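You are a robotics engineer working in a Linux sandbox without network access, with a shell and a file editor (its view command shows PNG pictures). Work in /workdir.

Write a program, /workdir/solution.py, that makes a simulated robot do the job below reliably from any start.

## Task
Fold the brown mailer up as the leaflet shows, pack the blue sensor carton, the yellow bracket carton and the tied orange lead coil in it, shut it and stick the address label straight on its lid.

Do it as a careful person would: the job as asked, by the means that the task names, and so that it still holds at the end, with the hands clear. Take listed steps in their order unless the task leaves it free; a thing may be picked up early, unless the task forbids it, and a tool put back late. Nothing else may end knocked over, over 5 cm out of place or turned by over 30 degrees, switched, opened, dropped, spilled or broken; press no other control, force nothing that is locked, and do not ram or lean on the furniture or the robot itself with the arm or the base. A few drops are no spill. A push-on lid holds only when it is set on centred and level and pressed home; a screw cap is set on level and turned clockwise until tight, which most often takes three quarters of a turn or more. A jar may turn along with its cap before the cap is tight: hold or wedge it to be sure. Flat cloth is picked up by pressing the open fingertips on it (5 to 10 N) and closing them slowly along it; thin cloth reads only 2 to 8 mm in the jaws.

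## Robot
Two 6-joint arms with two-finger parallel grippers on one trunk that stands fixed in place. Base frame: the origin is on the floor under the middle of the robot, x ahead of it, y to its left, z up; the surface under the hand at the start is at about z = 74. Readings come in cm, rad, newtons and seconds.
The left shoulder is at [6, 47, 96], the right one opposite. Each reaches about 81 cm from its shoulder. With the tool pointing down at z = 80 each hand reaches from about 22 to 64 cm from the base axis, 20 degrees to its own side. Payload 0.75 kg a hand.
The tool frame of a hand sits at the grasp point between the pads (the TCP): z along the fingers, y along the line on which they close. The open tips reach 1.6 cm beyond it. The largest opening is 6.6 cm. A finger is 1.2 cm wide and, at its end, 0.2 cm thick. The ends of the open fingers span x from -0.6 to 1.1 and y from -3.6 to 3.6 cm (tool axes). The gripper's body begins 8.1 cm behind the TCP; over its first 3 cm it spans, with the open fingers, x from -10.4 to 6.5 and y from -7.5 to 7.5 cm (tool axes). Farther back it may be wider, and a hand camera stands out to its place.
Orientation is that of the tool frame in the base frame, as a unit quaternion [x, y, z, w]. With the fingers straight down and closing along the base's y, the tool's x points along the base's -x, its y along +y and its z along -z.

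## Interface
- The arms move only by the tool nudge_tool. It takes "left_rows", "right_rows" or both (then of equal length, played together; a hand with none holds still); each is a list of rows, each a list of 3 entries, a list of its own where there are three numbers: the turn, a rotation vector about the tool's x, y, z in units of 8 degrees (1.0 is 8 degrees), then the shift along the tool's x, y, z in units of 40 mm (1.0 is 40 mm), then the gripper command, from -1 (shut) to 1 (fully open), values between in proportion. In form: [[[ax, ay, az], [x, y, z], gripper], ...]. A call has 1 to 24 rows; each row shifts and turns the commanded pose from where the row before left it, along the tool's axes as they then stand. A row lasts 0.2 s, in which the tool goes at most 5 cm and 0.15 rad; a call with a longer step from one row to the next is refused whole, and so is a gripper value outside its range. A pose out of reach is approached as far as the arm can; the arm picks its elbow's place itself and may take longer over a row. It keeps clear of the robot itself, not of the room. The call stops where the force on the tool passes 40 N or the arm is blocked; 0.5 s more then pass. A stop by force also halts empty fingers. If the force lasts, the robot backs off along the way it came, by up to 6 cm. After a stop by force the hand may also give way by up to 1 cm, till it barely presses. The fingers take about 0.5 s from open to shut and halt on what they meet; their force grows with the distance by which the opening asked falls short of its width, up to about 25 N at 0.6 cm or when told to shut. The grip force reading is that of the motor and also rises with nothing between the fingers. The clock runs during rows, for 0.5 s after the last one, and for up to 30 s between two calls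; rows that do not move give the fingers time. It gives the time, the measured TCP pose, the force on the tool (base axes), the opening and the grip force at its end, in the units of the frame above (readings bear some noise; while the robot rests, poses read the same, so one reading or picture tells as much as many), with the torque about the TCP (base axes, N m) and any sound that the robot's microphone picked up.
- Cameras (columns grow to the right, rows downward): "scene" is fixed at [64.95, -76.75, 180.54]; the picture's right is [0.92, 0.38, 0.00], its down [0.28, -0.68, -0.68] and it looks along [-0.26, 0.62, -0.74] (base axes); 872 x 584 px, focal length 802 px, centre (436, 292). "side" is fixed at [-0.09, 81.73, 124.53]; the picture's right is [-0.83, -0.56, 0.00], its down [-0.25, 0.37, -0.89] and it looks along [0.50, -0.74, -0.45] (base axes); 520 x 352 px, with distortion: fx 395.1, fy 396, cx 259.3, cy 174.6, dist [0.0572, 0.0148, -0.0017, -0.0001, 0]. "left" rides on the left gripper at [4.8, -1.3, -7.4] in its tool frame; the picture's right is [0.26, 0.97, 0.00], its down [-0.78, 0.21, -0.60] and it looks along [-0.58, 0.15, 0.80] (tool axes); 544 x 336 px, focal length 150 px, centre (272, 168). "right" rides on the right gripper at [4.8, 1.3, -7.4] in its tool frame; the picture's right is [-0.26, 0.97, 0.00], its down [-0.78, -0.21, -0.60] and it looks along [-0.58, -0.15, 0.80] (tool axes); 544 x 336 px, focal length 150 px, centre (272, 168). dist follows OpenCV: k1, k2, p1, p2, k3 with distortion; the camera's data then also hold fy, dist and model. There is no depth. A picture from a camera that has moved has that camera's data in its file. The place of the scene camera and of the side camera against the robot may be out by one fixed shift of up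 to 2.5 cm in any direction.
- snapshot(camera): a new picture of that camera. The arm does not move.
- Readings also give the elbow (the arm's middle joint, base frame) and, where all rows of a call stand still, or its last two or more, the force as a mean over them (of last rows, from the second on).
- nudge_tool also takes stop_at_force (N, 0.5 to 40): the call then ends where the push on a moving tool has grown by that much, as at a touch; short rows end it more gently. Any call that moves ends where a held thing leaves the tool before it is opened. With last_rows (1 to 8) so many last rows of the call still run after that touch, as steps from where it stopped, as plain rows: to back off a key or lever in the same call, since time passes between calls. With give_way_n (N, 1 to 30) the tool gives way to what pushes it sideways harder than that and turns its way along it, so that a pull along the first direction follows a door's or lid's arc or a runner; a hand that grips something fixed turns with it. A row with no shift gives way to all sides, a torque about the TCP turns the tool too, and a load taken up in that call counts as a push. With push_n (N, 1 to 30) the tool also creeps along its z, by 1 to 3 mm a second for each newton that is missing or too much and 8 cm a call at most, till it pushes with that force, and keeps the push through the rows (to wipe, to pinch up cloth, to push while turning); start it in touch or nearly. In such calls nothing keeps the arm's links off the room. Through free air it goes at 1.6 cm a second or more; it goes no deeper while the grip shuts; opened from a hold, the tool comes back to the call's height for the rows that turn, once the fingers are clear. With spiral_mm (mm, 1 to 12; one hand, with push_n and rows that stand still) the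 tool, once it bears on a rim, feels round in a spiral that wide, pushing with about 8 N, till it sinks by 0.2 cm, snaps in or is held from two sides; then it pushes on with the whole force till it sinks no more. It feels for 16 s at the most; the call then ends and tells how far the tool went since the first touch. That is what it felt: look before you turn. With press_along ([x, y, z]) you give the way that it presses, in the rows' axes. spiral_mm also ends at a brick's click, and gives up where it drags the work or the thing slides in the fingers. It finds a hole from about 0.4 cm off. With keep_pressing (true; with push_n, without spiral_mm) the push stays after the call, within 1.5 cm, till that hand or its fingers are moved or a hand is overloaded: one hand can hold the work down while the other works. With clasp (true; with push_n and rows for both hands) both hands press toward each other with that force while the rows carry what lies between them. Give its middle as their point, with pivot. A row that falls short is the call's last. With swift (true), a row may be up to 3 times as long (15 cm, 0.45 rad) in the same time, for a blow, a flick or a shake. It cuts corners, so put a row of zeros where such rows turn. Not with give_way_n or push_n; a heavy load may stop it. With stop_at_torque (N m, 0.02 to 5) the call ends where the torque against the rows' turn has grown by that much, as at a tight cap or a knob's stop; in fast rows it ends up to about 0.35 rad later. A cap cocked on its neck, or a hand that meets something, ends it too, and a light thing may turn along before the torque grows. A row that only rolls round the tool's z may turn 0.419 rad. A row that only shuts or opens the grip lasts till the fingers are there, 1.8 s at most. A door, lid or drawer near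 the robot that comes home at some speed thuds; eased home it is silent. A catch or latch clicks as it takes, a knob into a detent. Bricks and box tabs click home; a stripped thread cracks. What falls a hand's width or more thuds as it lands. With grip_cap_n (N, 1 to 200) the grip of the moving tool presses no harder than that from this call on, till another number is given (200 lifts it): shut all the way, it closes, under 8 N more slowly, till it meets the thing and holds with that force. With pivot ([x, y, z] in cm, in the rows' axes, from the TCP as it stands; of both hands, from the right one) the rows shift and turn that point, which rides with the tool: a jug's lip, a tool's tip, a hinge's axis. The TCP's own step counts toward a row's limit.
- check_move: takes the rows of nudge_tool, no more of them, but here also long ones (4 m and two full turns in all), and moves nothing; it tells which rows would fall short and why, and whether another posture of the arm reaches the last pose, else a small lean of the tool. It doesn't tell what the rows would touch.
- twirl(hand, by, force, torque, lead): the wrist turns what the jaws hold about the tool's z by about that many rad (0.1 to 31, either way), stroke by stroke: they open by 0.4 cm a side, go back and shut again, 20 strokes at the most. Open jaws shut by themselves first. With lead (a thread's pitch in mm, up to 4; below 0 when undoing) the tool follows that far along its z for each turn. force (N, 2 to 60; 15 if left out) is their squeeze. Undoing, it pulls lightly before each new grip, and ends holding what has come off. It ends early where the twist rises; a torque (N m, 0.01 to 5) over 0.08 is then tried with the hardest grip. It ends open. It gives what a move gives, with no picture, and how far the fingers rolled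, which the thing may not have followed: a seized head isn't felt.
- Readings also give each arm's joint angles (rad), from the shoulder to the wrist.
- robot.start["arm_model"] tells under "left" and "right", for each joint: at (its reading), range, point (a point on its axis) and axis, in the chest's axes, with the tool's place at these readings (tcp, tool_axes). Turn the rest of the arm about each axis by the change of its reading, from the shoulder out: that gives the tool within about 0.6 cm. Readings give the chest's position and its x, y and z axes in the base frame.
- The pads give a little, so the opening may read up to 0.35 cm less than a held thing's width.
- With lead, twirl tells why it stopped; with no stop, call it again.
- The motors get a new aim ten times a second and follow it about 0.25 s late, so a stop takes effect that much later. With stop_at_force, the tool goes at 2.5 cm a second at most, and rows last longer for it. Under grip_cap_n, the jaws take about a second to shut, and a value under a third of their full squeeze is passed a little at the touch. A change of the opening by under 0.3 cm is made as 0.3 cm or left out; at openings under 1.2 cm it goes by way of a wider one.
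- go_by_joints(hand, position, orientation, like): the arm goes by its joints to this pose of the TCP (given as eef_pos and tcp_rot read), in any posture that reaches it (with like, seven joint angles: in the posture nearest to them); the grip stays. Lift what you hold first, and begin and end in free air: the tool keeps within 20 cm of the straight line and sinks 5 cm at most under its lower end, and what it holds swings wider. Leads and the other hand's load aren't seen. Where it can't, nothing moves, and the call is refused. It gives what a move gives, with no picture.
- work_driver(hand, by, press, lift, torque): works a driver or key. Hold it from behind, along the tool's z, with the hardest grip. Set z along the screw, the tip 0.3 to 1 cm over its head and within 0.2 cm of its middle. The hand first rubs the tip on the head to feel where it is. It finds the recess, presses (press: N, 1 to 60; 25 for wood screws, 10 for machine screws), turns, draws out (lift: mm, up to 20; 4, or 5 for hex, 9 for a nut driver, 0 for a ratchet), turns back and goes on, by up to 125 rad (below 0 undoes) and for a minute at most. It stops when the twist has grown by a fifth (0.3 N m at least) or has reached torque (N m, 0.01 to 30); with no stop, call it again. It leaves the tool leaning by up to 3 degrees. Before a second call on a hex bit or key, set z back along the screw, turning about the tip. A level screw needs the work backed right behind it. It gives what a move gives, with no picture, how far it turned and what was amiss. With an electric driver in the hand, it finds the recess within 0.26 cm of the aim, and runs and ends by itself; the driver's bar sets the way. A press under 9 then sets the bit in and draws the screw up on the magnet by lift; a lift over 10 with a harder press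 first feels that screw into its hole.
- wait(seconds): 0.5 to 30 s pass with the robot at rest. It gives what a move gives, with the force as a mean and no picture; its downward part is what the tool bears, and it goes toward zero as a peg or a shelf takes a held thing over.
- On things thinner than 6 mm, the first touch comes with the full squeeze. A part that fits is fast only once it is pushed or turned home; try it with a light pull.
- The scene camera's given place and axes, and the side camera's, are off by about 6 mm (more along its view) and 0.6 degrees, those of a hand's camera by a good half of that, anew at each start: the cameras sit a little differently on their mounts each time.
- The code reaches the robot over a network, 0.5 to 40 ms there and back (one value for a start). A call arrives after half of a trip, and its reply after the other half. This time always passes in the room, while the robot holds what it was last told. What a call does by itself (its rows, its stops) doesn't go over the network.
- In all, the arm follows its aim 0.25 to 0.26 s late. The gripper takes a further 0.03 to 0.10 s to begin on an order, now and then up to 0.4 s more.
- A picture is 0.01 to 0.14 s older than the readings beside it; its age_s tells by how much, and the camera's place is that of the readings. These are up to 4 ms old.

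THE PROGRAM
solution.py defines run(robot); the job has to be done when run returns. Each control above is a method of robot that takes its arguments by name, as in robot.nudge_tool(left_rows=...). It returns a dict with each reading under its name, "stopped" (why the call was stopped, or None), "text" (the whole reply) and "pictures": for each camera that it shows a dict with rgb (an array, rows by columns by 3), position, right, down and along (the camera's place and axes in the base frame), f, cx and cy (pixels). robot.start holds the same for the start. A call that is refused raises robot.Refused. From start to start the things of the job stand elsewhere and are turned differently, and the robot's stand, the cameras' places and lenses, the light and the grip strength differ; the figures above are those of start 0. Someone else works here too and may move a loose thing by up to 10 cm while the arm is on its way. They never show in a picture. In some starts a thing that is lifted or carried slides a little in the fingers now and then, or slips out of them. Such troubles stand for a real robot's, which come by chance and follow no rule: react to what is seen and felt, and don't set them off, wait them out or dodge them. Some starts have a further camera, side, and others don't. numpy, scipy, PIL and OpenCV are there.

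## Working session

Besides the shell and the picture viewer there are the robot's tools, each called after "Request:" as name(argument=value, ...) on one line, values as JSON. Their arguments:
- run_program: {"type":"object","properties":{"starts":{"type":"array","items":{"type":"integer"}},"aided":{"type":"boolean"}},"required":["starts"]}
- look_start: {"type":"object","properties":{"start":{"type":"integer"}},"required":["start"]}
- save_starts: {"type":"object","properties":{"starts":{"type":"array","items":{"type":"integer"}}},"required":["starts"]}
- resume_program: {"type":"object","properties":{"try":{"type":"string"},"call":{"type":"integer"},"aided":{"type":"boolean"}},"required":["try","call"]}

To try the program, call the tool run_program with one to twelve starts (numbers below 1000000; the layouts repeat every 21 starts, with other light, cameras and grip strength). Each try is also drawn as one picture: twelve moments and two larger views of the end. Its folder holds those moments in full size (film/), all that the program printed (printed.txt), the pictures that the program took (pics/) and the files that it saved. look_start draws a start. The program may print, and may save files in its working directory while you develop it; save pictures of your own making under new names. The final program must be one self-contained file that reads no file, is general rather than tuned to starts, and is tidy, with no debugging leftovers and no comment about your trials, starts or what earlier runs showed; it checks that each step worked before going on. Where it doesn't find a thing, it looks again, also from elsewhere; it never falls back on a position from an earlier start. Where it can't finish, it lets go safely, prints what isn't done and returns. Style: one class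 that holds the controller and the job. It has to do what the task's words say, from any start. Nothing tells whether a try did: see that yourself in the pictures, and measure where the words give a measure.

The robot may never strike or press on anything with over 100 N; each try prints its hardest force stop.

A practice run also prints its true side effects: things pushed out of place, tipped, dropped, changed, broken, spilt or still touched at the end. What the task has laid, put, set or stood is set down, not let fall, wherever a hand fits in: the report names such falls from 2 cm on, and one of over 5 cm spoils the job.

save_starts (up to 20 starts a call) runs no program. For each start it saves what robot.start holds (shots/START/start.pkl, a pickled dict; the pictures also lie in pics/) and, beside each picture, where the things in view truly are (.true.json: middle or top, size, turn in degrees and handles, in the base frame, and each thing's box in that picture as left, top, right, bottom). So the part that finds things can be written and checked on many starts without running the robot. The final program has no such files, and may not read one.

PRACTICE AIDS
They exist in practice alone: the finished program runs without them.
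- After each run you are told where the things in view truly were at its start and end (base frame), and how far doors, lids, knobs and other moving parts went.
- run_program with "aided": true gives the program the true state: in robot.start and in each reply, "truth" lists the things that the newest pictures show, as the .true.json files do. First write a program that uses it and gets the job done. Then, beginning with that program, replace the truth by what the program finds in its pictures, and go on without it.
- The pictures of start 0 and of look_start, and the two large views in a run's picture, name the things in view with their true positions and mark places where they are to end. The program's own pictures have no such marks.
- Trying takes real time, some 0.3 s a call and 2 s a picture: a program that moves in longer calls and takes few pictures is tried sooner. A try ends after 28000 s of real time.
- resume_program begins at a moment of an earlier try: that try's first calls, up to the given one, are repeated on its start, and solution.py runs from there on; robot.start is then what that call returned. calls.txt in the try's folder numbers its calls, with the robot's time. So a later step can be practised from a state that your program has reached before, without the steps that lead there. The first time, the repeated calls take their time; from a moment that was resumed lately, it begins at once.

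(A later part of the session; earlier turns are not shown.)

Request:
resume_program(try="026_start20", call=73, aided=true)

```text
start 20: the program ran to its end; ended at 112 s after 24 calls; force stops 0; side effects: pk box left back ear is still touched; pk box right inner is still touched; picture: runs/027_start20/film.png
truly, at the start (base frame, cm): brown mailer middle [31.3, 0.2, 74.1], turned -87.0 degrees; blue sensor carton middle [35.0, 38.4, 74.9], turned -115.0 degrees; brown mailer inside top [31.7, 0.3, 74.3], turned -87.0 degrees; yellow bracket carton middle [44.7, 23.5, 74.9], turned 130.0 degrees; tied orange lead coil middle [64.7, 34.0, 74.8], turned -112.0 degrees; address label middle [27.2, -33.1, 81.5], turned -118.0 degrees; brown mailer back wall middle [39.8, 0.7, 74.1], turned to -0.0 degrees (shut 90.0, open 0.0); brown mailer right back ear middle [40.3, -10.8, 74.1], turned to 0.0 degrees (shut 90.0, open 0.0); brown mailer right outer wall middle [32.0, -12.0, 74.1], turned to -0.0 degrees (shut 90.0, open 0.0); brown mailer right wall top middle [32.2, -15.2, 74.1], turned to 0.0 degrees (shut 90.0, open 0.0); brown mailer front wall middle [22.8, -0.2, 74.1], turned to 0.0 degrees (shut 90.0, open 0.0); brown mailer right front ear middle [23.5, -11.7, 74.1], turned to -0.0 degrees (shut 90.0, open 0.0); brown mailer lid middle [48.2, 1.2, 74.1], turned to -0.0 degrees (shut 90.0, open 0.0); brown mailer right inner wall middle [32.3, -18.4, 74.1], turned to 0.0 degrees (shut 90.0, open 0.0); brown mailer right lid wing middle [48.9, -9.1, 74.1], turned to 0.0 degrees (shut 90.0, open 0.0); brown mailer left back ear middle [39.0, 12.2, 74.1], turned to 0.0 degrees (shut 90.0, open 0.0)
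truly, at the end (base frame, cm): brown mailer middle [34.3, 5.7, 77.8], turned -90.0 degrees; blue sensor carton middle [35.0, 38.4, 74.9], turned -115.0 degrees; brown mailer inside top [34.7, 5.7, 78.0], turned -90.0 degrees; yellow bracket carton middle [44.7, 23.5, 74.9], turned 130.0 degrees; tied orange lead coil middle [64.7, 34.0, 74.8], turned -112.0 degrees; address label middle [27.2, -33.1, 81.5], turned -118.0 degrees; brown mailer right inner wall middle [34.4, -12.5, 74.1], turned to 5.5 degrees (shut 90.0, open 0.0); brown mailer left back ear middle [39.4, 15.4, 83.8], turned to 40.4 degrees (shut 90.0, open 0.0); brown mailer right wall top middle [34.4, -9.3, 74.2], turned to 5.7 degrees (shut 90.0, open 0.0); brown mailer left lid wing middle [44.2, 12.9, 90.8], turned to -0.1 degrees (shut 90.0, open 0.0); brown mailer right outer wall middle [34.4, -6.1, 74.8], turned to 4.3 degrees (shut 90.0, open 0.0); brown mailer left outer wall middle [34.2, 17.6, 81.0], turned to -1.0 degrees (shut 90.0, open 0.0); brown mailer right back ear middle [41.2, -5.9, 77.2], turned to -3.3 degrees (shut 90.0, open 0.0); brown mailer left wall top middle [34.2, 20.7, 81.9], turned to -0.1 degrees (shut 90.0, open 0.0); brown mailer back wall middle [41.1, 5.1, 80.4], turned to 68.1 degrees (shut 90.0, open 0.0); brown mailer right front ear middle [26.0, -5.4, 74.8], turned to 1.4 degrees (shut 90.0, open 0.0)
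truly, parts that move: brown mailer back wall turns from 90 (shut) to 0 (open) degrees: -0 at the start, -0 to 82.5 on the way, 68.1 at the end; brown mailer right back ear turns from 90 (shut) to 0 (open) degrees: 0 at the start, -3.3 to 2.4 on the way, -3.3 at the end; brown mailer right outer wall turns from 90 (shut) to 0 (open) degrees: -0 at the start, -0 to 5 on the way, 4.3 at the end; brown mailer right wall top turns from 90 (shut) to 0 (open) degrees: 0 at the start, -0.2 to 5.7 on the way, 5.7 at the end; brown mailer front wall turns from 90 (shut) to 0 (open) degrees: 0 at the start, 0 to 0 on the way, 0 at the end; brown mailer right front ear turns from 90 (shut) to 0 (open) degrees: -0 at the start, -0 to 4.4 on the way, 1.4 at the end; brown mailer lid turns from 90 (shut) to 0 (open) degrees: -0 at the start, -0.6 to 0.5 on the way, 0.1 at the end; brown mailer right inner wall turns from 90 (shut) to 0 (open) degrees: 0 at the start, 0 to 5.5 on the way, 5.5 at the end
```

```bash
cd /workdir; ./L; python3 sheet.py last left 4 0.75
```

```text
/workdir/runs/027_start20
  74 t=105 p l tip [-14.7  16.5   1.9] err [ 0.3  0.1 -0.4] F [-0. -5.  2.] gap 0.0 25.5
 #75 pic18  TRUE [34.5, 6.2] -90.0  bearL=40
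  77 t=106 p l tip [-10.4  16.7   1.7] err [ 0.1  0.3 -0.6] F [-2. -4.  1.] gap 0.0 25.4
 #78 pic20  TRUE [34.5, 6.2] -90.0  back=30 bearL=40
  80 t=107 p l tip [-9.  18.3  1.6] err [-2.3  1.8 -0.6] F [-10.  -2.   3.] gap 0.0 25.8
 #81 pic22  TRUE [34.6, 6.1] -90.0 tilt 6 back=30 bearL=40 wingL=-15 fearR=4 bearR=2 outerR=5
  83 t=108 p l tip [-8.2 16.9  4.4] err [-1.6  1.2 -0.4] F [-1.  6. -3.] gap 0.0 25.8
 #84 pic24  TRUE [34.6, 6.1] -90.0 tilt 6 back=36 bearL=40 fearR=4 outerR=4
  86 t=109 p l tip [-6.9 14.1  6.7] err [-0.3  0.  -0.5] F [ 1.  4. -4.] gap 0.0 26.3
 #87 pic26  TRUE [34.6, 6.0] -90.0 tilt 11 back=45 bearL=40 wingL=2 fearR=3 outerR=4 ridgeR=3 innerR=3
  89 t=110 p l tip [-6.8 12.1  8.6] err [-0.2  0.1 -0.5] F [ 1.  5. -3.] gap 0.0 25.8
 #90 pic28  TRUE [34.6, 5.8] -90.0 tilt 14 back=46 bearL=40 fearR=2 outerR=5 ridgeR=5 innerR=4
  92 t=111 p l tip [-6.8  9.7 10. ] err [-0.1  0.3 -0.4] F [ 1.  5. -2.] gap 0.0 25.4
 #93 pic30  TRUE [34.6, 5.7] -90.0 tilt 15 back=49 bearL=40 fearR=2 outerR=5 ridgeR=5 innerR=5
  95 t=112 p l tip [-6.9  7.4 10.7] err [-0.3  0.8 -0.4] F [ 1.  6. -3.] gap 0.0 25.3
 #96 pic32  TRUE [34.3, 5.7] -90.0 tilt 15 back=68 bearL=40 bearR=-3 outerR=4 ridgeR=6 innerR=6
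end t=112 calls 97
/workdir/runs/027_start20 8
```

View /workdir/v/s.png

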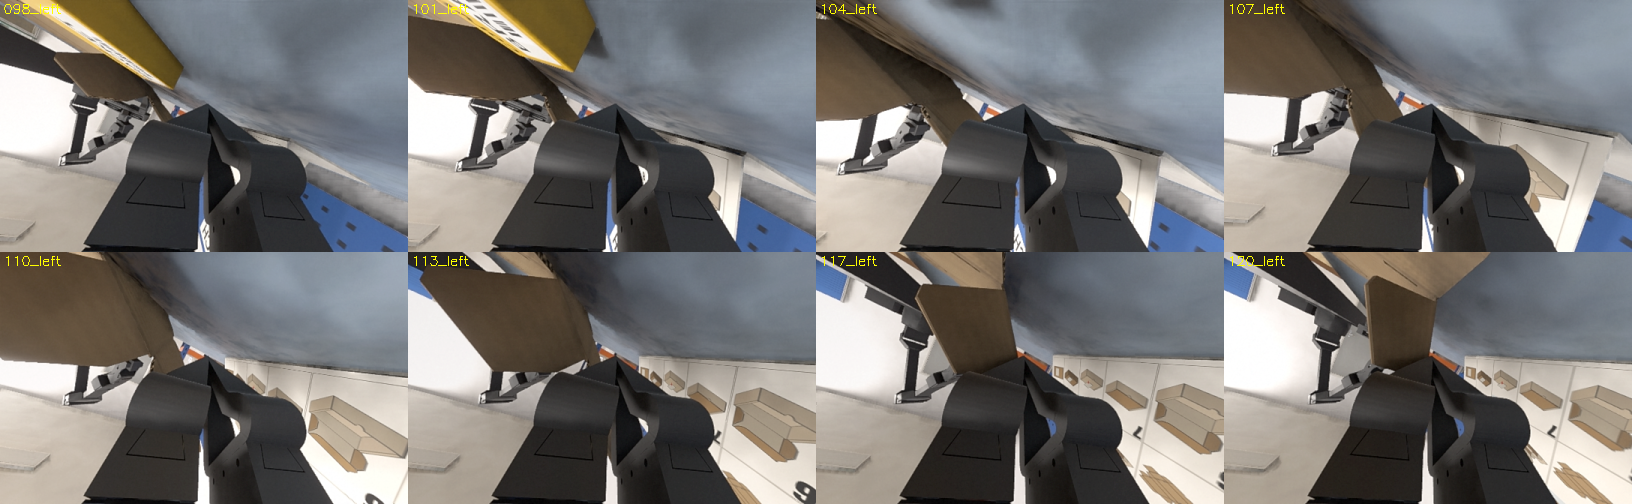

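```bash
cd /workdir; ls; ls src; wc -l src/*.py; cat src/p0.py
```

```text
L
dev
fits.py
geo.py
pics
runs
sheet.py
shots
solution.py
src
start0
summ.py
t.py
v
dev.py
dry.py
mk.py
off.py
p0.py
p1.py
p2.py
p3.py
reach.py
rec.py
t1.py
t2.py
t3.py
tips.py
x1.py
x2.py
x3.py
   58 src/dev.py
   50 src/dry.py
    8 src/mk.py
    9 src/off.py
  135 src/p0.py
  150 src/p1.py
  231 src/p2.py
  176 src/p3.py
    7 src/reach.py
   11 src/rec.py
   26 src/t1.py
    4 src/t2.py
    8 src/t3.py
   20 src/tips.py
   11 src/x1.py
   24 src/x2.py
    6 src/x3.py
  934 total
"""Fold a die-cut mailer, pack it, shut it and label it, with two arms and their hand cameras.

Lengths are in cm, forces in N, and angles in degrees unless they are joint readings or estimator
states. The job is written in the mailer's frame: origin under the middle of its floor, u to the
right, v toward the lid, z up. A hand, like a side of the mailer, is -1 (left) or +1 (right).
"""
import cv2
import numpy as np
from scipy.ndimage import map_coordinates
from scipy.spatial.transform import Rotation

LEFT, RIGHT = -1, 1
NAME = {LEFT: 'left', RIGHT: 'right'}
U, V, UP = np.eye(3)
BENCH_Z = 74.0

# Arm: shoulders, links, joint ranges (rad) and joint stiffness (N m / rad).
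SHOULDER = {LEFT: np.array([6., 47., 96.]), RIGHT: np.array([6., -47., 96.])}
UPPER_ARM, FOREARM, WRIST = np.array([5.955, 0., 30.]), 30., 19.97
JOINT_LOW = np.array([-3.0, -1.78, .07, -3.0, .15, -3.0])
JOINT_HIGH = np.array([3.0, 1.19, 3.07, 3.0, 2.16, 3.0])
STIFFNESS = np.array([43., 265., 227., 78., 37., 10.4])
OPEN, TIP = 6.6, 1.6

# An open fingertip's corner (tool axes); in the left camera, the two borders that leave it and their normals (px).
FINGER_CORNER = np.array([.85, 3.36, TIP])
FINGER_BORDERS = {-1: [[(-30, 3), (-.1, -1)], [(-.8, 13), (1, .06)]], 1: [[(27, 14), (.46, -.89)], [(-5, 11), (-.91, -.42)]]}

# Die-cut: for each panel its parent, a point on its crease, the crease's axis and its outline.
CARD = .3
PANELS = {
    'floor': (None, None, None, [(-9.32, -5.65), (9.32, -5.65), (9.32, 5.65), (-9.32, 5.65)]),
    'front': ('floor', (0, -5.65), -U, [(-9, -11.36), (-1, -11.36), (-.7, -10.65), (0, -10.35), (.7, -10.65),
                                        (1, -11.36), (9, -11.36), (9, -5.65), (-9, -5.65)]),
    'back': ('floor', (0, 5.65), U, [(-9, 5.65), (9, 5.65), (9, 11.45), (-9, 11.45)]),
    'lid': ('back', (0, 11.45), U, [(-8.2, 11.45), (8.2, 11.45), (8.2, 22.42), (-8.2, 22.42)]),
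    'tuck': ('lid', (0, 22.42), U, [(-7.7, 22.42), (7.7, 22.42), (7.7, 26), (7.3, 27.1), (6.1, 27.7),
                                    (-6.1, 27.7), (-7.3, 27.1), (-7.7, 26)]),
}
SIDE_PANELS = {
    'front ear': ('front', 9, [(9, -11.2), (11.6, -11), (14, -9.6), (14, -6.3), (13.7, -5.9), (9, -5.9)]),
    'back ear': ('back', 9, [(9, 5.9), (13.7, 5.9), (14, 6.3), (14, 9.6), (11.6, 11), (9, 11.2)]),
    'outer': ('floor', 9.32, [(9.32, -5.65), (15.13, -5.65), (15.13, 5.65), (9.32, 5.65)]),
    'ridge': ('outer', 15.13, [(15.13, -5.35), (15.81, -5.35), (15.81, 5.35), (15.13, 5.35)]),
    'inner': ('ridge', 15.81, [(15.81, -5.35), (21.25, -5.05), (21.25, -4), (21.65, -3.8), (21.65, -2.2),
                               (21.25, -2), (21.25, 2), (21.65, 2.2), (21.65, 3.8), (21.25, 4), (21.25, 5.05),
                               (15.81, 5.35)]),
    'wing': ('lid', 8.2, [(8.2, 11.5), (9.6, 12), (10.75, 13), (11.9, 14.5), (13, 16.3), (13, 19.9), (8.2, 21.8)]),
}
PANELS.update({(name, s): ((parent, s) if parent in SIDE_PANELS else parent, (s * crease, 0), -s * V,
                           [(s * u, v) for u, v in outline[::s]])
               for s in NAME for name, (parent, crease, outline) in SIDE_PANELS.items()})

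# Estimator state: per hand 6 joint offsets, 3 of base shift and 6 of camera mount; then a twist of
# the camera that holds for one picture only, the mailer's x, y and yaw, and its crease angles.
HAND_STATE = {LEFT: np.arange(15), RIGHT: np.arange(15, 30)}
WOBBLE, PLACE = np.arange(30, 36), np.arange(36, 39)
CREASE = {name: 38 + i for i, name in enumerate(PANELS) if i}
HAND_SPREAD = [.035] * 6 + [.5] * 3 + [.3] * 3 + [.007] * 3
WOBBLE_SPREAD = [.1] * 3 + [.005] * 3


def unit(v):
    return np.asarray(v, float) / np.linalg.norm(v)


def spin(axis, rad=1.):
    """The matrix of a turn by the rotation vector axis * rad."""
    return cv2.Rodrigues(np.asarray(axis, float) * rad)[0]


def turn(axis, degrees):
    return spin(axis, np.radians(degrees))


def wrap(rad):
    return (rad + np.pi) % (2 * np.pi) - np.pi


def tool(camera_side, lean=0., toward=0.):
    """Tool axes: fingers down with the camera at that bearing, then the tips leant toward a bearing."""
    return turn(turn(UP, toward) @ -V, lean) @ turn(UP, camera_side) @ np.diag([1., -1., -1.])


def inward(hand, lean, camera_side=-90., toward=180., pitch=0.):
    """Tool axes for a hand that leans in from its own side and pitches its tips toward the lid.

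    The bearings are the right hand's, and are mirrored for the left.
    """
    return turn(turn(UP, 90 + hand * (toward - 90)) @ -V, lean) @ turn(U, pitch) @ tool(90 + hand * (camera_side - 90))


def forward(hand, q):
    """TCP, tool axes, and each joint's axis and a point on it."""
    point, frame, axes, points = SHOULDER[hand], np.eye(3), [], []
    links = (0 * UP, UPPER_ARM, FOREARM * UP, 0 * UP, 0 * UP, WRIST * UP)
    for angle, axis, link in zip(q, (UP, V, V, UP, V, UP), links):
        axes.append(frame @ axis)
        points.append(point)
        frame = frame @ spin(axis, angle)
        point = point + frame @ link
    return point, frame, np.array(axes), np.array(points)


def inverse(hand, point, frame):
    """Joint angles for a TCP pose, elbow up; beyond reach, those of the stretched arm."""
    wrist = point - WRIST * frame[:, 2] - SHOULDER[hand]
    out, far, upper = np.hypot(*wrist[:2]), np.linalg.norm(wrist), np.linalg.norm(UPPER_ARM)
    waist = np.arctan2(wrist[1], wrist[0])
    first = np.arctan2(out, wrist[2]) - np.arccos(min((upper ** 2 + far ** 2 - FOREARM ** 2) / (2 * upper * far), 1))
    second = np.arctan2(out - upper * np.sin(first), wrist[2] - upper * np.cos(first)) % (2 * np.pi)
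    shoulder = first - np.arctan2(UPPER_ARM[0], UPPER_ARM[2])
    rest = (spin(UP, waist) @ spin(V, second)).T @ frame
    return np.array([waist, shoulder, second - shoulder, np.arctan2(rest[1, 2], rest[0, 2]),
                     np.arccos(np.clip(rest[2, 2], -1, 1)), np.arctan2(rest[2, 1], -rest[2, 0])])


class MailerJob:
    """The arms' controller, the estimator of the mailer's state, and the job itself."""

    def __init__(self, robot):
        self.robot, self.last = robot, robot.start
        self.state = np.zeros(39 + len(CREASE))
        self.cover = np.diag(np.square(HAND_SPREAD * 2 + WOBBLE_SPREAD + [0.] * (3 + len(CREASE))) + 1e-6)
        self.command, self.aim, self.gap, self.force, self.heading, self.lag, self.mount = ({} for _ in range(7))
        for hand in NAME:
            point, frame = self.command[hand] = self.reading(hand)
            place, axes = self.stated_camera(self.last['pictures'][NAME[hand]])
            self.mount[hand] = frame.T @ (place - point), frame.T @ axes
            self.aim[hand], self.force[hand] = self.joints(hand), np.zeros(3)
            self.gap[hand] = min(self.opening(hand), OPEN)
            self.heading[hand], self.lag[hand] = np.zeros(6), np.zeros((2, 6))
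        self.cast = {}
        self.tips = []  #D
        self.bench_edge = 33.
```

```bash
cd /workdir; cat src/p1.py; cat src/p2.py
```

```text
    # ------------------------------------------------------------------ arms

    def reading(self, hand):
        return (np.array(self.last[NAME[hand] + '_eef_pos'], float),
                Rotation.from_quat(self.last[NAME[hand] + '_tcp_rot']).as_matrix())

    def joints(self, hand):
        return inverse(hand, *self.reading(hand))

    def opening(self, hand):
        return self.last[NAME[hand] + '_finger_gap']

    def mailer_frame(self, state=None):
        x, y, yaw = (self.state if state is None else state)[PLACE]
        return np.array([x, y, BENCH_Z]), spin(UP, yaw)

    def local(self, point):
        origin, axes = self.mailer_frame()
        return (np.asarray(point, float) - origin) @ axes

    def world(self, point):
        origin, axes = self.mailer_frame()
        return origin + np.asarray(point, float) @ axes.T

    def pose(self, hand, q=None):
        """The calibrated TCP pose in the mailer's frame, as read or at the joint readings q."""
        error = self.state[HAND_STATE[hand]]
        point, frame = forward(hand, (self.joints(hand) if q is None else q) + error[:6])[:2]
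        return self.local(point + error[6:9]), self.mailer_frame()[1].T @ frame

    def solve(self, hand, point, frame):
        """The joint readings for a TCP pose in the mailer's frame, or None where it is out of reach."""
        error = self.state[HAND_STATE[hand]]
        q = inverse(hand, self.world(point) - error[6:9], self.mailer_frame()[1] @ frame)
        reached = q[2] > .25 and (q - error[:6] > JOINT_LOW).all() and (q - error[:6] < JOINT_HIGH).all()
        return q - error[:6] if reached else None

    def tip(self, hand, finger=0):
        """Where a fingertip (+1 or -1 along the tool's y, 0 between the two) is."""
        point, frame = self.pose(hand)
        return point + frame @ [0, finger * self.opening(hand) / 2, TIP]

    def felt(self, hand):
        return np.array(self.last[NAME[hand] + '_force']) @ self.mailer_frame()[1]

    def settle(self, hand):
        """Plan on from where the hand is, not from where it was sent."""
        self.aim[hand] = self.joints(hand)

    def swing_and_roll(self, hand, point, frame):
        """The tool's lean as a rotation vector, and its roll, unwrapped about the wrist's middle."""
        axis = np.cross(frame[:, 2], UP)
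        swing = axis / (np.linalg.norm(axis) + 1e-9) * np.arccos(np.clip(-frame[2, 2], -1, 1))
        side = spin(swing).T @ frame[:, 0]
        home = self.local(SHOULDER[hand]) - (point - WRIST * frame[:, 2])
        middle = np.arctan2(home[1], home[0])
        return np.r_[swing, middle + wrap(np.arctan2(side[1], side[0]) - middle)]

    def trace(self, hand, ways, step):
        """Cut way points into rows of (joint readings, opening, force).

        A way point may give: p, the place of a fingertip; finger, which one; R, the tool's axes; gap;
        F, the force to bear on the work; step, the longest step; rows, the least number of rows.
        """
        rows = [(self.aim[hand], self.gap[hand], self.force[hand])]
        for way in ways:
            q, gap, force = rows[-1]
            point, frame = self.pose(hand, q)
            lever = np.array([0, way.get('finger', 0) / 2, 0])
            start = point + frame @ (lever * gap + TIP * UP)
            end, end_frame = np.array(way.get('p', start), float), way.get('R', frame)
            end_gap, end_force = way.get('gap', gap), np.array(way.get('F', force), float)
            attitude = self.swing_and_roll(hand, start, frame)
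            change = self.swing_and_roll(hand, end, end_frame) - attitude
            count = int(np.ceil(max(way.get('rows', 1), np.linalg.norm(end - start) / way.get('step', step),
                                    np.linalg.norm(change) / .125, abs(end_gap - gap) / 1.7)))
            for t in np.arange(1, count + 1) / count:
                *swing, roll = attitude + t * change
                frame, width = spin(swing) @ tool(np.degrees(roll)), gap + t * (end_gap - gap)
                q = self.solve(hand, start + t * (end - start) - frame @ (lever * width + TIP * UP), frame)
                if q is None or np.abs(q - rows[-1][0]).max() > 1:
                    self.log('unreachable', hand, way, t, rows[-1][0])  #D
                    raise RuntimeError(f'the {NAME[hand]} hand cannot reach where it has to')
                rows.append((q, width, force + t * (end_force - force)))
        return rows[1:]

    @staticmethod
    def friction(hand, q, torque):
        """How far (rad) each joint trails its command; it grows with the load on the joint."""
        reach = forward(hand, q)[1][:2, 2] @ [np.cos(q[0]), np.sin(q[0])]
        elbow = 3.45 * np.sin(q[1] + q[2]) + .72 * reach
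        shoulder = elbow + 5.7 * np.sin(q[1]) + 1.14 * np.cos(q[1])
        return np.array([5.5, .2 + 2 * abs(shoulder - torque[1]), 6 + .8 * abs(elbow - torque[2]), 2, 2.2, 5]) / 1000

    def compensate(self, hand, rows):
        """The poses to command so that the soft joints follow the rows and bear their forces."""
        mark, run, poses = self.joints(hand), np.zeros(6), [(*self.command[hand], 0)]
        for q, gap, force in rows:
            moved = np.abs(q - mark) > .001
            heading = np.where(moved, np.sign(q - mark), self.heading[hand])
            run = run * (heading == self.heading[hand]) + np.abs(q - mark) * moved
            mark, self.heading[hand] = np.where(moved, q, mark), heading
            point, _, axes, points = forward(hand, q)
            torque = np.cross(axes, point - points) @ self.mailer_frame()[1] @ force / 100
            learnt = (self.lag[hand][0] * (1 + heading) + self.lag[hand][1] * (1 - heading)) / 2
            lead = learnt + heading * self.friction(hand, q, torque) + torque / STIFFNESS
            poses.append((*forward(hand, q + lead)[:2], gap))
        return poses, run

    def move(self, ways, step=3., free=True, **options):
        """Move one hand or both, {hand: way points}; in free air the joints' lag is learnt. True if not stopped."""
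        traces = {hand: self.trace(hand, way if isinstance(way, list) else [way], step) for hand, way in ways.items()}
        count = max(map(len, traces.values()))
        poses, runs, rows, sent = {}, {}, {hand: [] for hand in ways}, {hand: [] for hand in ways}
        for hand, trace in traces.items():
            poses[hand], runs[hand] = self.compensate(hand, [trace[((i + 1) * len(trace) - 1) // count] for i in range(count)])
            self.aim[hand], self.gap[hand], self.force[hand] = trace[-1]
        for i in range(count):
            steps = {hand: (p[i + 1][0] - p[i][0], Rotation.from_matrix(p[i][1].T @ p[i + 1][1]).as_rotvec())
                     for hand, p in poses.items()}
            parts = 1 + int(max(max(np.linalg.norm(a) / 4.8, np.linalg.norm(b) / .145) for a, b in steps.values()))
            for hand, (shift, twist) in steps.items():
                point, frame, _ = poses[hand][i]
                grip = float(np.clip(2 * poses[hand][i + 1][2] / OPEN - 1, -1, 1))
                for _ in range(parts):
                    rows[hand].append([(np.degrees(twist) / 8 / parts).tolist(), (shift @ frame / 4 / parts).tolist(), grip])
                    point, frame = point + shift / parts, frame @ spin(twist / parts)
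                    sent[hand].append((point, frame))
        for i in range(0, len(rows[hand]), 24):
            self.last = self.robot.nudge_tool(**{NAME[h] + '_rows': r[i:i + 24] for h, r in rows.items()}, **options)
            self.heard()  #D
            if self.last['stopped'] or any('reach' in key for key in self.last):
                self.log('!!!', self.last['stopped'], [(k, v) for k, v in self.last.items() if 'reach' in k])  #D
                for hand in ways:
                    self.command[hand], self.force[hand] = self.reading(hand), np.zeros(3)
                    self.settle(hand)
                return False
            self.command.update({hand: sent[hand][i:i + 24][-1] for hand in ways})
        for hand in ways:
            gentle = np.linalg.norm(poses[hand][-1][0] - poses[hand][-2][0]) < 1.4
            if free and gentle and not self.force[hand].any():
                miss = np.clip(self.aim[hand] - self.joints(hand), -.01, .01) * (runs[hand] > .01)
                self.lag[hand] += miss * (.45 + .15 * np.outer([1, -1], self.heading[hand]))
        return True

    def go(self, hand, p=None, R=None, free=True, **way):
        """Move one hand to one way point."""
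        way.update({key: value for key, value in (('p', p), ('R', R)) if value is not None})
        return self.move({hand: way}, free=free)

    # ------------------------------------------------------------------ seeing the mailer

    @staticmethod
    def stated_camera(picture):
        a, _, b = np.linalg.svd(np.array([picture['right'], picture['down'], picture['along']], float).T)
        return np.array(picture['position'], float), a @ b

    def snap(self, hand):
        """A hand camera's picture, with its joint readings and its warmth (red over blue) against the bench's."""
        view = dict(self.robot.snapshot(camera=NAME[hand])['pictures'][NAME[hand]])
        return self.prepare(hand, view)

    def prepare(self, hand, view):
        place, axes = self.stated_camera(view)
        frame = axes @ self.mount[hand][1].T
        view['hand'], view['q'] = hand, inverse(hand, place - frame @ self.mount[hand][0], frame)
        red, green, blue = np.log(cv2.GaussianBlur(view['rgb'].astype('f4'), (0, 0), .8) + 12).transpose(2, 0, 1)
        warm, view['green'], view['light'] = red - blue, green - (red + blue) / 2, green
        if hand not in self.cast:
            bench = (warm < -.03) & (warm > -.45) & (green > 4.5)
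            self.cast[hand] = np.median(warm[bench]) + .2, np.median(green[bench])
        view['warm'], view['light'] = warm - self.cast[hand][0], green - self.cast[hand][1]
        return view

    def camera(self, view, state):
        """The calibrated place and axes of a view's camera, and the twist that each of its states gives it."""
        hand = view['hand']
        error, wobble = state[HAND_STATE[hand]], state[WOBBLE]
        point, frame, axes, points = forward(hand, view['q'] + error[:6])
        place = point + error[6:9] + frame @ (self.mount[hand][0] + error[9:12]) + wobble[:3]
        sight = spin(wobble[3:]) @ frame @ spin(error[12:]) @ self.mount[hand][1]
        none, base = np.zeros((3, 3)), np.eye(3)
        twists = np.block([[axes, np.cross(points + error[6:9], axes)], [none, base], [none, frame.T],
                           [frame.T, np.cross(place, frame.T)], [none, base], [base, np.cross(place, base)]])
        return place, sight, twists

    def project(self, view, points, state=None):
        """Pixels and depths of points given in the base frame."""
        place, sight, _ = self.camera(view, self.state if state is None else state)
        seen = (points - place) @ sight
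        return seen[..., :2] / np.maximum(seen[..., 2:], .5) * view['f'] + [view['cx'] - .5, view['cy'] - .5], seen[..., 2]

    def on_plane(self, view, pixels, height=0.):
        """Where the rays of pixels meet a level plane at that height over the bench (base frame)."""
        place, sight, _ = self.camera(view, self.state)
        flat = (np.asarray(pixels, float) - [view['cx'] - .5, view['cy'] - .5]) / view['f']
        rays = np.concatenate([flat, np.ones_like(flat[..., :1])], -1) @ sight.T
        return place + rays * (BENCH_Z + height - place[2]) / np.minimum(rays[..., 2:], -1e-3)

    def panels(self, state):
        """For each panel the turn and shift that take its flat outline to the base frame."""
        origin, axes = self.mailer_frame(state)
        placed = {'floor': (axes, origin + UP * CARD / 2)}
        for name, index in CREASE.items():
            parent, crease, axis, _ = PANELS[name]
            frame, shift = placed[parent]
            own = frame @ spin(axis, state[index])
            placed[name] = own, shift + (frame - own)[:, :2] @ crease
        return placed

    def angle(self, name):
        return np.degrees(self.state[CREASE[name]])

    def on_panel(self, name, u, v, off=0.):
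        """A point of a panel, given in the flat blank, as it stands now (mailer's frame)."""
        frame, shift = self.panels(self.state)[name]
        return self.local(frame @ [u, v, off] + shift)

    def expect(self, angles=(), spread=15., shift=0., yaw=0.):
        """Tell the estimator which creases have been worked, and how far the mailer may have slid."""
        for name, angle in dict(angles).items():
            self.state[CREASE[name]] = np.radians(angle)
            self.cover[CREASE[name]] = self.cover[:, CREASE[name]] = 0
            self.cover[CREASE[name], CREASE[name]] = np.radians(spread) ** 2
        self.cover[PLACE, PLACE] += np.square([shift, shift, np.radians(yaw)])

    def silhouette(self, view, state, scale=1):
        place, sight, _ = self.camera(view, state)
        mask = np.zeros(np.array(view['warm'].shape) // scale, 'u1')
        for name, (frame, shift) in self.panels(state).items():
            seen = (np.array(PANELS[name][3]) @ frame[:, :2].T + shift - place) @ sight
            if seen[:, 2].max() > 2:
                pixels = seen[:, :2] / np.maximum(seen[:, 2:], 1) * view['f'] + [view['cx'], view['cy']]
                cv2.fillPoly(mask, [np.round((pixels / scale - .5) * 8).astype('i4')], 1, shift=3)
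        return mask

    def card_votes(self, view):
        """Per pixel: +1 for card, -1 for what cannot hide card, 0 for the robot and the room's floor."""
        warm, light = view['warm'], view['light']
        card = (warm > .17) & (warm < .95) & (np.abs(view['green'] - .05) < .13)
        other = ((warm < -.1) & (light > -.8)) | (light > .2)
        rows, columns = np.indices(warm.shape)
        bench = self.on_plane(view, np.dstack([columns, rows]))[..., 0] > self.bench_edge + 1
        return np.where(card, 1. * bench, -1. * other).astype('f4')

    def align(self, view, state):
        """Coarse search: vary the uncertain states until the silhouette covers the most card."""
        votes = cv2.resize(self.card_votes(view), None, fx=.5, fy=.5, interpolation=cv2.INTER_AREA)
        spread = np.sqrt(np.diag(self.cover))
        slack = np.sqrt(np.diag(self.cover)[HAND_STATE[view['hand']][3]])
        spread[PLACE] = np.hypot(spread[PLACE], np.array([70, 70, 1.5]) * slack * (slack > .025))
        loose = [i for i in PLACE if spread[i] > (.02 if i == PLACE[2] else .3)] + [i for i in CREASE.values() if spread[i] > .08]

        def merit(trial):
            return (votes[self.silhouette(view, trial, 2) > 0].sum()
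                    - 2 * np.square((trial - self.state)[loose] / spread[loose]).sum())

        best = merit(state)
        for reach in (1., .5, .25, .25, .12):
            for index in loose:
                for trial in state + np.outer(np.array([-3, -2, -1, 1, 2, 3]) * reach * spread[index], np.arange(len(state)) == index):
                    gain = merit(trial)
                    if gain > best:
                        best, state = gain, trial
        return state

    def rim(self, state):
        """Points along all panels' edges, their outward normals, their panels' normals, and the creases that move them."""
        points, normals, faces, moved = [], [], [], []
        for name, (frame, shift) in self.panels(state).items():
            chain, outline = np.zeros(len(state), bool), np.array(PANELS[name][3], float)
            while name in CREASE:
                chain[CREASE[name]], name = True, PANELS[name][0]
            for a, b in zip(outline, np.roll(outline, -1, 0)):
                length = np.linalg.norm(b - a)
                if length > 1.2:
                    along = np.arange(.3, length - .29, .4)[:, None] / length
                    points.append((a + (b - a) * along) @ frame[:, :2].T + shift)
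                    normals += [frame @ [b[1] - a[1], a[0] - b[0], 0] / length] * len(along)
                    faces += [frame[:, 2]] * len(along)
                    moved += [chain] * len(along)
        return np.vstack(points), np.array(normals), np.array(faces), np.array(moved)

    def edges(self, view, state, reach):
        """Match the model's silhouette to the picture's: the misses (px) and their gradients over the state."""
        place, sight, twists = self.camera(view, state)
        points, normals, faces, moved = self.rim(state)
        to_eye = place - points
        facing = np.sign((to_eye * faces).sum(1)) * np.where((to_eye * normals).sum(1) > 0, 0, 1)
        points = points + faces * facing[:, None] * CARD / 2
        pixels, depth = self.project(view, points, state)
        along = self.project(view, points + .05 * np.cross(faces, normals), state)[0] - pixels
        out = along[:, ::-1] * [1, -1] / (np.linalg.norm(along, axis=1)[:, None] + 1e-9)
        out *= np.sign((out * (self.project(view, points + .05 * normals, state)[0] - pixels)).sum(1))[:, None]
        mask = self.silhouette(view, state)

        def read(image, offsets, order=1):
            at = pixels[:, None] + out[:, None] * offsets[..., None]
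            return map_coordinates(image, [at[..., 1], at[..., 0]], order=order, cval=np.nan if order else 1)

        offsets = np.arange(-reach - 1, reach + 1.01, .25)
        profile = read(view['warm'], offsets)
        drop = np.nan_to_num(profile[:, :-8] - profile[:, 8:])
        miss = offsets[4:-4][drop.argmax(1)]
        beyond = miss[:, None] + 2.5
        warm, light = read(view['warm'], beyond)[:, 0], read(view['light'], beyond)[:, 0]
        wanted = (depth > 3) & ~read(mask, np.array([2.5, 4.5]), 0).any(1)
        found = (wanted & (drop.max(1) > .12) & (read(view['warm'], beyond - 5)[:, 0] > .12)
                 & (((warm < -.06) & (light > -.9)) | ((light > .1) & (warm < .2))))
        seen = (points - place) @ sight
        pull = np.c_[out, -(out * seen[:, :2]).sum(1) / np.maximum(depth, 1)] @ sight.T * (view['f'] / np.maximum(depth, 1))[:, None]
        wrench = np.c_[np.cross(points, pull), pull]
        gradient = np.zeros((len(points), len(state)))
        gradient[:, np.r_[HAND_STATE[view['hand']], WOBBLE]] = -wrench @ twists.T
        gradient[:, PLACE] = np.c_[pull[:, :2], np.cross(points - self.mailer_frame(state)[0], pull)[:, 2]]
        placed = self.panels(state)
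        for name, index in CREASE.items():
            frame, shift = placed[name]
            axis, point = frame @ PANELS[name][2], frame[:, :2] @ PANELS[name][1] + shift
            gradient[:, index] = wrench @ np.r_[axis, np.cross(point, axis)] * moved[:, index]
        self.dbg = pixels[wanted], (pixels + out * miss[:, None])[found]  #D
        return miss[found], gradient[found]

    def absorb(self, view):
        """Update the estimate from one view (an iterated Kalman step). False, and no change, if it does not fit."""
        self.state[WOBBLE], self.cover[WOBBLE], self.cover[:, WOBBLE] = 0, 0, 0
        self.cover[WOBBLE, WOBBLE] = np.square(WOBBLE_SPREAD)
        prior, state = np.linalg.inv(self.cover), self.align(view, self.state.copy())
        for reach in (12, 8, 6, 4, 3, 2, 2):
            miss, gradient = self.edges(view, state, reach)
            if len(miss) < 25:
                self.seen(view, state, miss, False)  #D
                return False
            change = np.zeros(len(state))
            for _ in range(5):
                weight = 1 / (1 + np.square((miss - gradient @ change) / max(.6, reach / 4)))
                information = prior + gradient.T * weight @ gradient
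                change = np.linalg.solve(information, gradient.T * weight @ miss + prior @ (self.state - state))
            state = state + change
        votes = self.card_votes(view)[self.silhouette(view, state) > 0]
        fits = np.median(np.abs(miss)) < .7 and (votes < 0).sum() < .08 * (votes > 0).sum()
        self.seen(view, state, miss, fits)  #D
        if fits:
            self.state, self.cover = state, np.linalg.inv(information)
        return fits

    def sight_fingertips(self, view):
        """Pin the camera's mount by the corners of the open fingers, where they stand out clearly."""
        hand = view['hand']
        place, sight, twists = self.camera(view, self.state)
        error = self.state[HAND_STATE[hand]]
        point, frame = forward(hand, view['q'] + error[:6])[:2]
        shifts = np.mgrid[-13:13.1:.5, -13:13.1:.5].reshape(2, -1).T
        for side, borders in FINGER_BORDERS.items():
            corner = point + error[6:9] + frame @ (FINGER_CORNER * [1, -hand * side, 1])
            contrast = []
            for along, out in np.array(borders) * [-hand, 1]:
                line = (self.project(view, corner)[0] + shifts)[:, None] + np.linspace(.1, 1, 10)[:, None] * along
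                bright, dark = (map_coordinates(view['light'], (line + k * out).T[::-1], order=1) for k in (1, -1))
                contrast.append(np.maximum(bright - dark, 0).mean(0))
            best = np.prod(contrast, 0).argmax()
            if min(c[best] for c in contrast) > .3:
                seen = (corner - place) @ sight
                pull = np.c_[np.eye(2), -seen[:2] / seen[2]] @ sight.T * view['f'] / seen[2]
                gradient = np.zeros((2, len(self.state)))
                gradient[:, HAND_STATE[hand][9:]] = -np.c_[np.cross(corner, pull), pull] @ twists[9:15].T
                self.tips.append((hand, side, self.project(view, corner)[0] + shifts[best], corner))  #D
                gain = self.cover @ gradient.T @ np.linalg.inv(gradient @ self.cover @ gradient.T + np.eye(2) * .5)
                self.state, self.cover = self.state + gain @ shifts[best], self.cover - gain @ gradient @ self.cover
                place, sight, twists = self.camera(view, self.state)
                error = self.state[HAND_STATE[hand]]
                point, frame = forward(hand, view['q'] + error[:6])[:2]

    def look(self, *hands):
        return sum([self.absorb(self.snap(hand)) for hand in hands])

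    @staticmethod
    def gaze(target, distance, frame):
        """A way point from which the hand's camera has the target in the clear part of its picture."""
        return dict(p=np.asarray(target, float) - frame @ [3.5, 0, distance], R=frame, gap=OPEN, F=[0, 0, 0])
```

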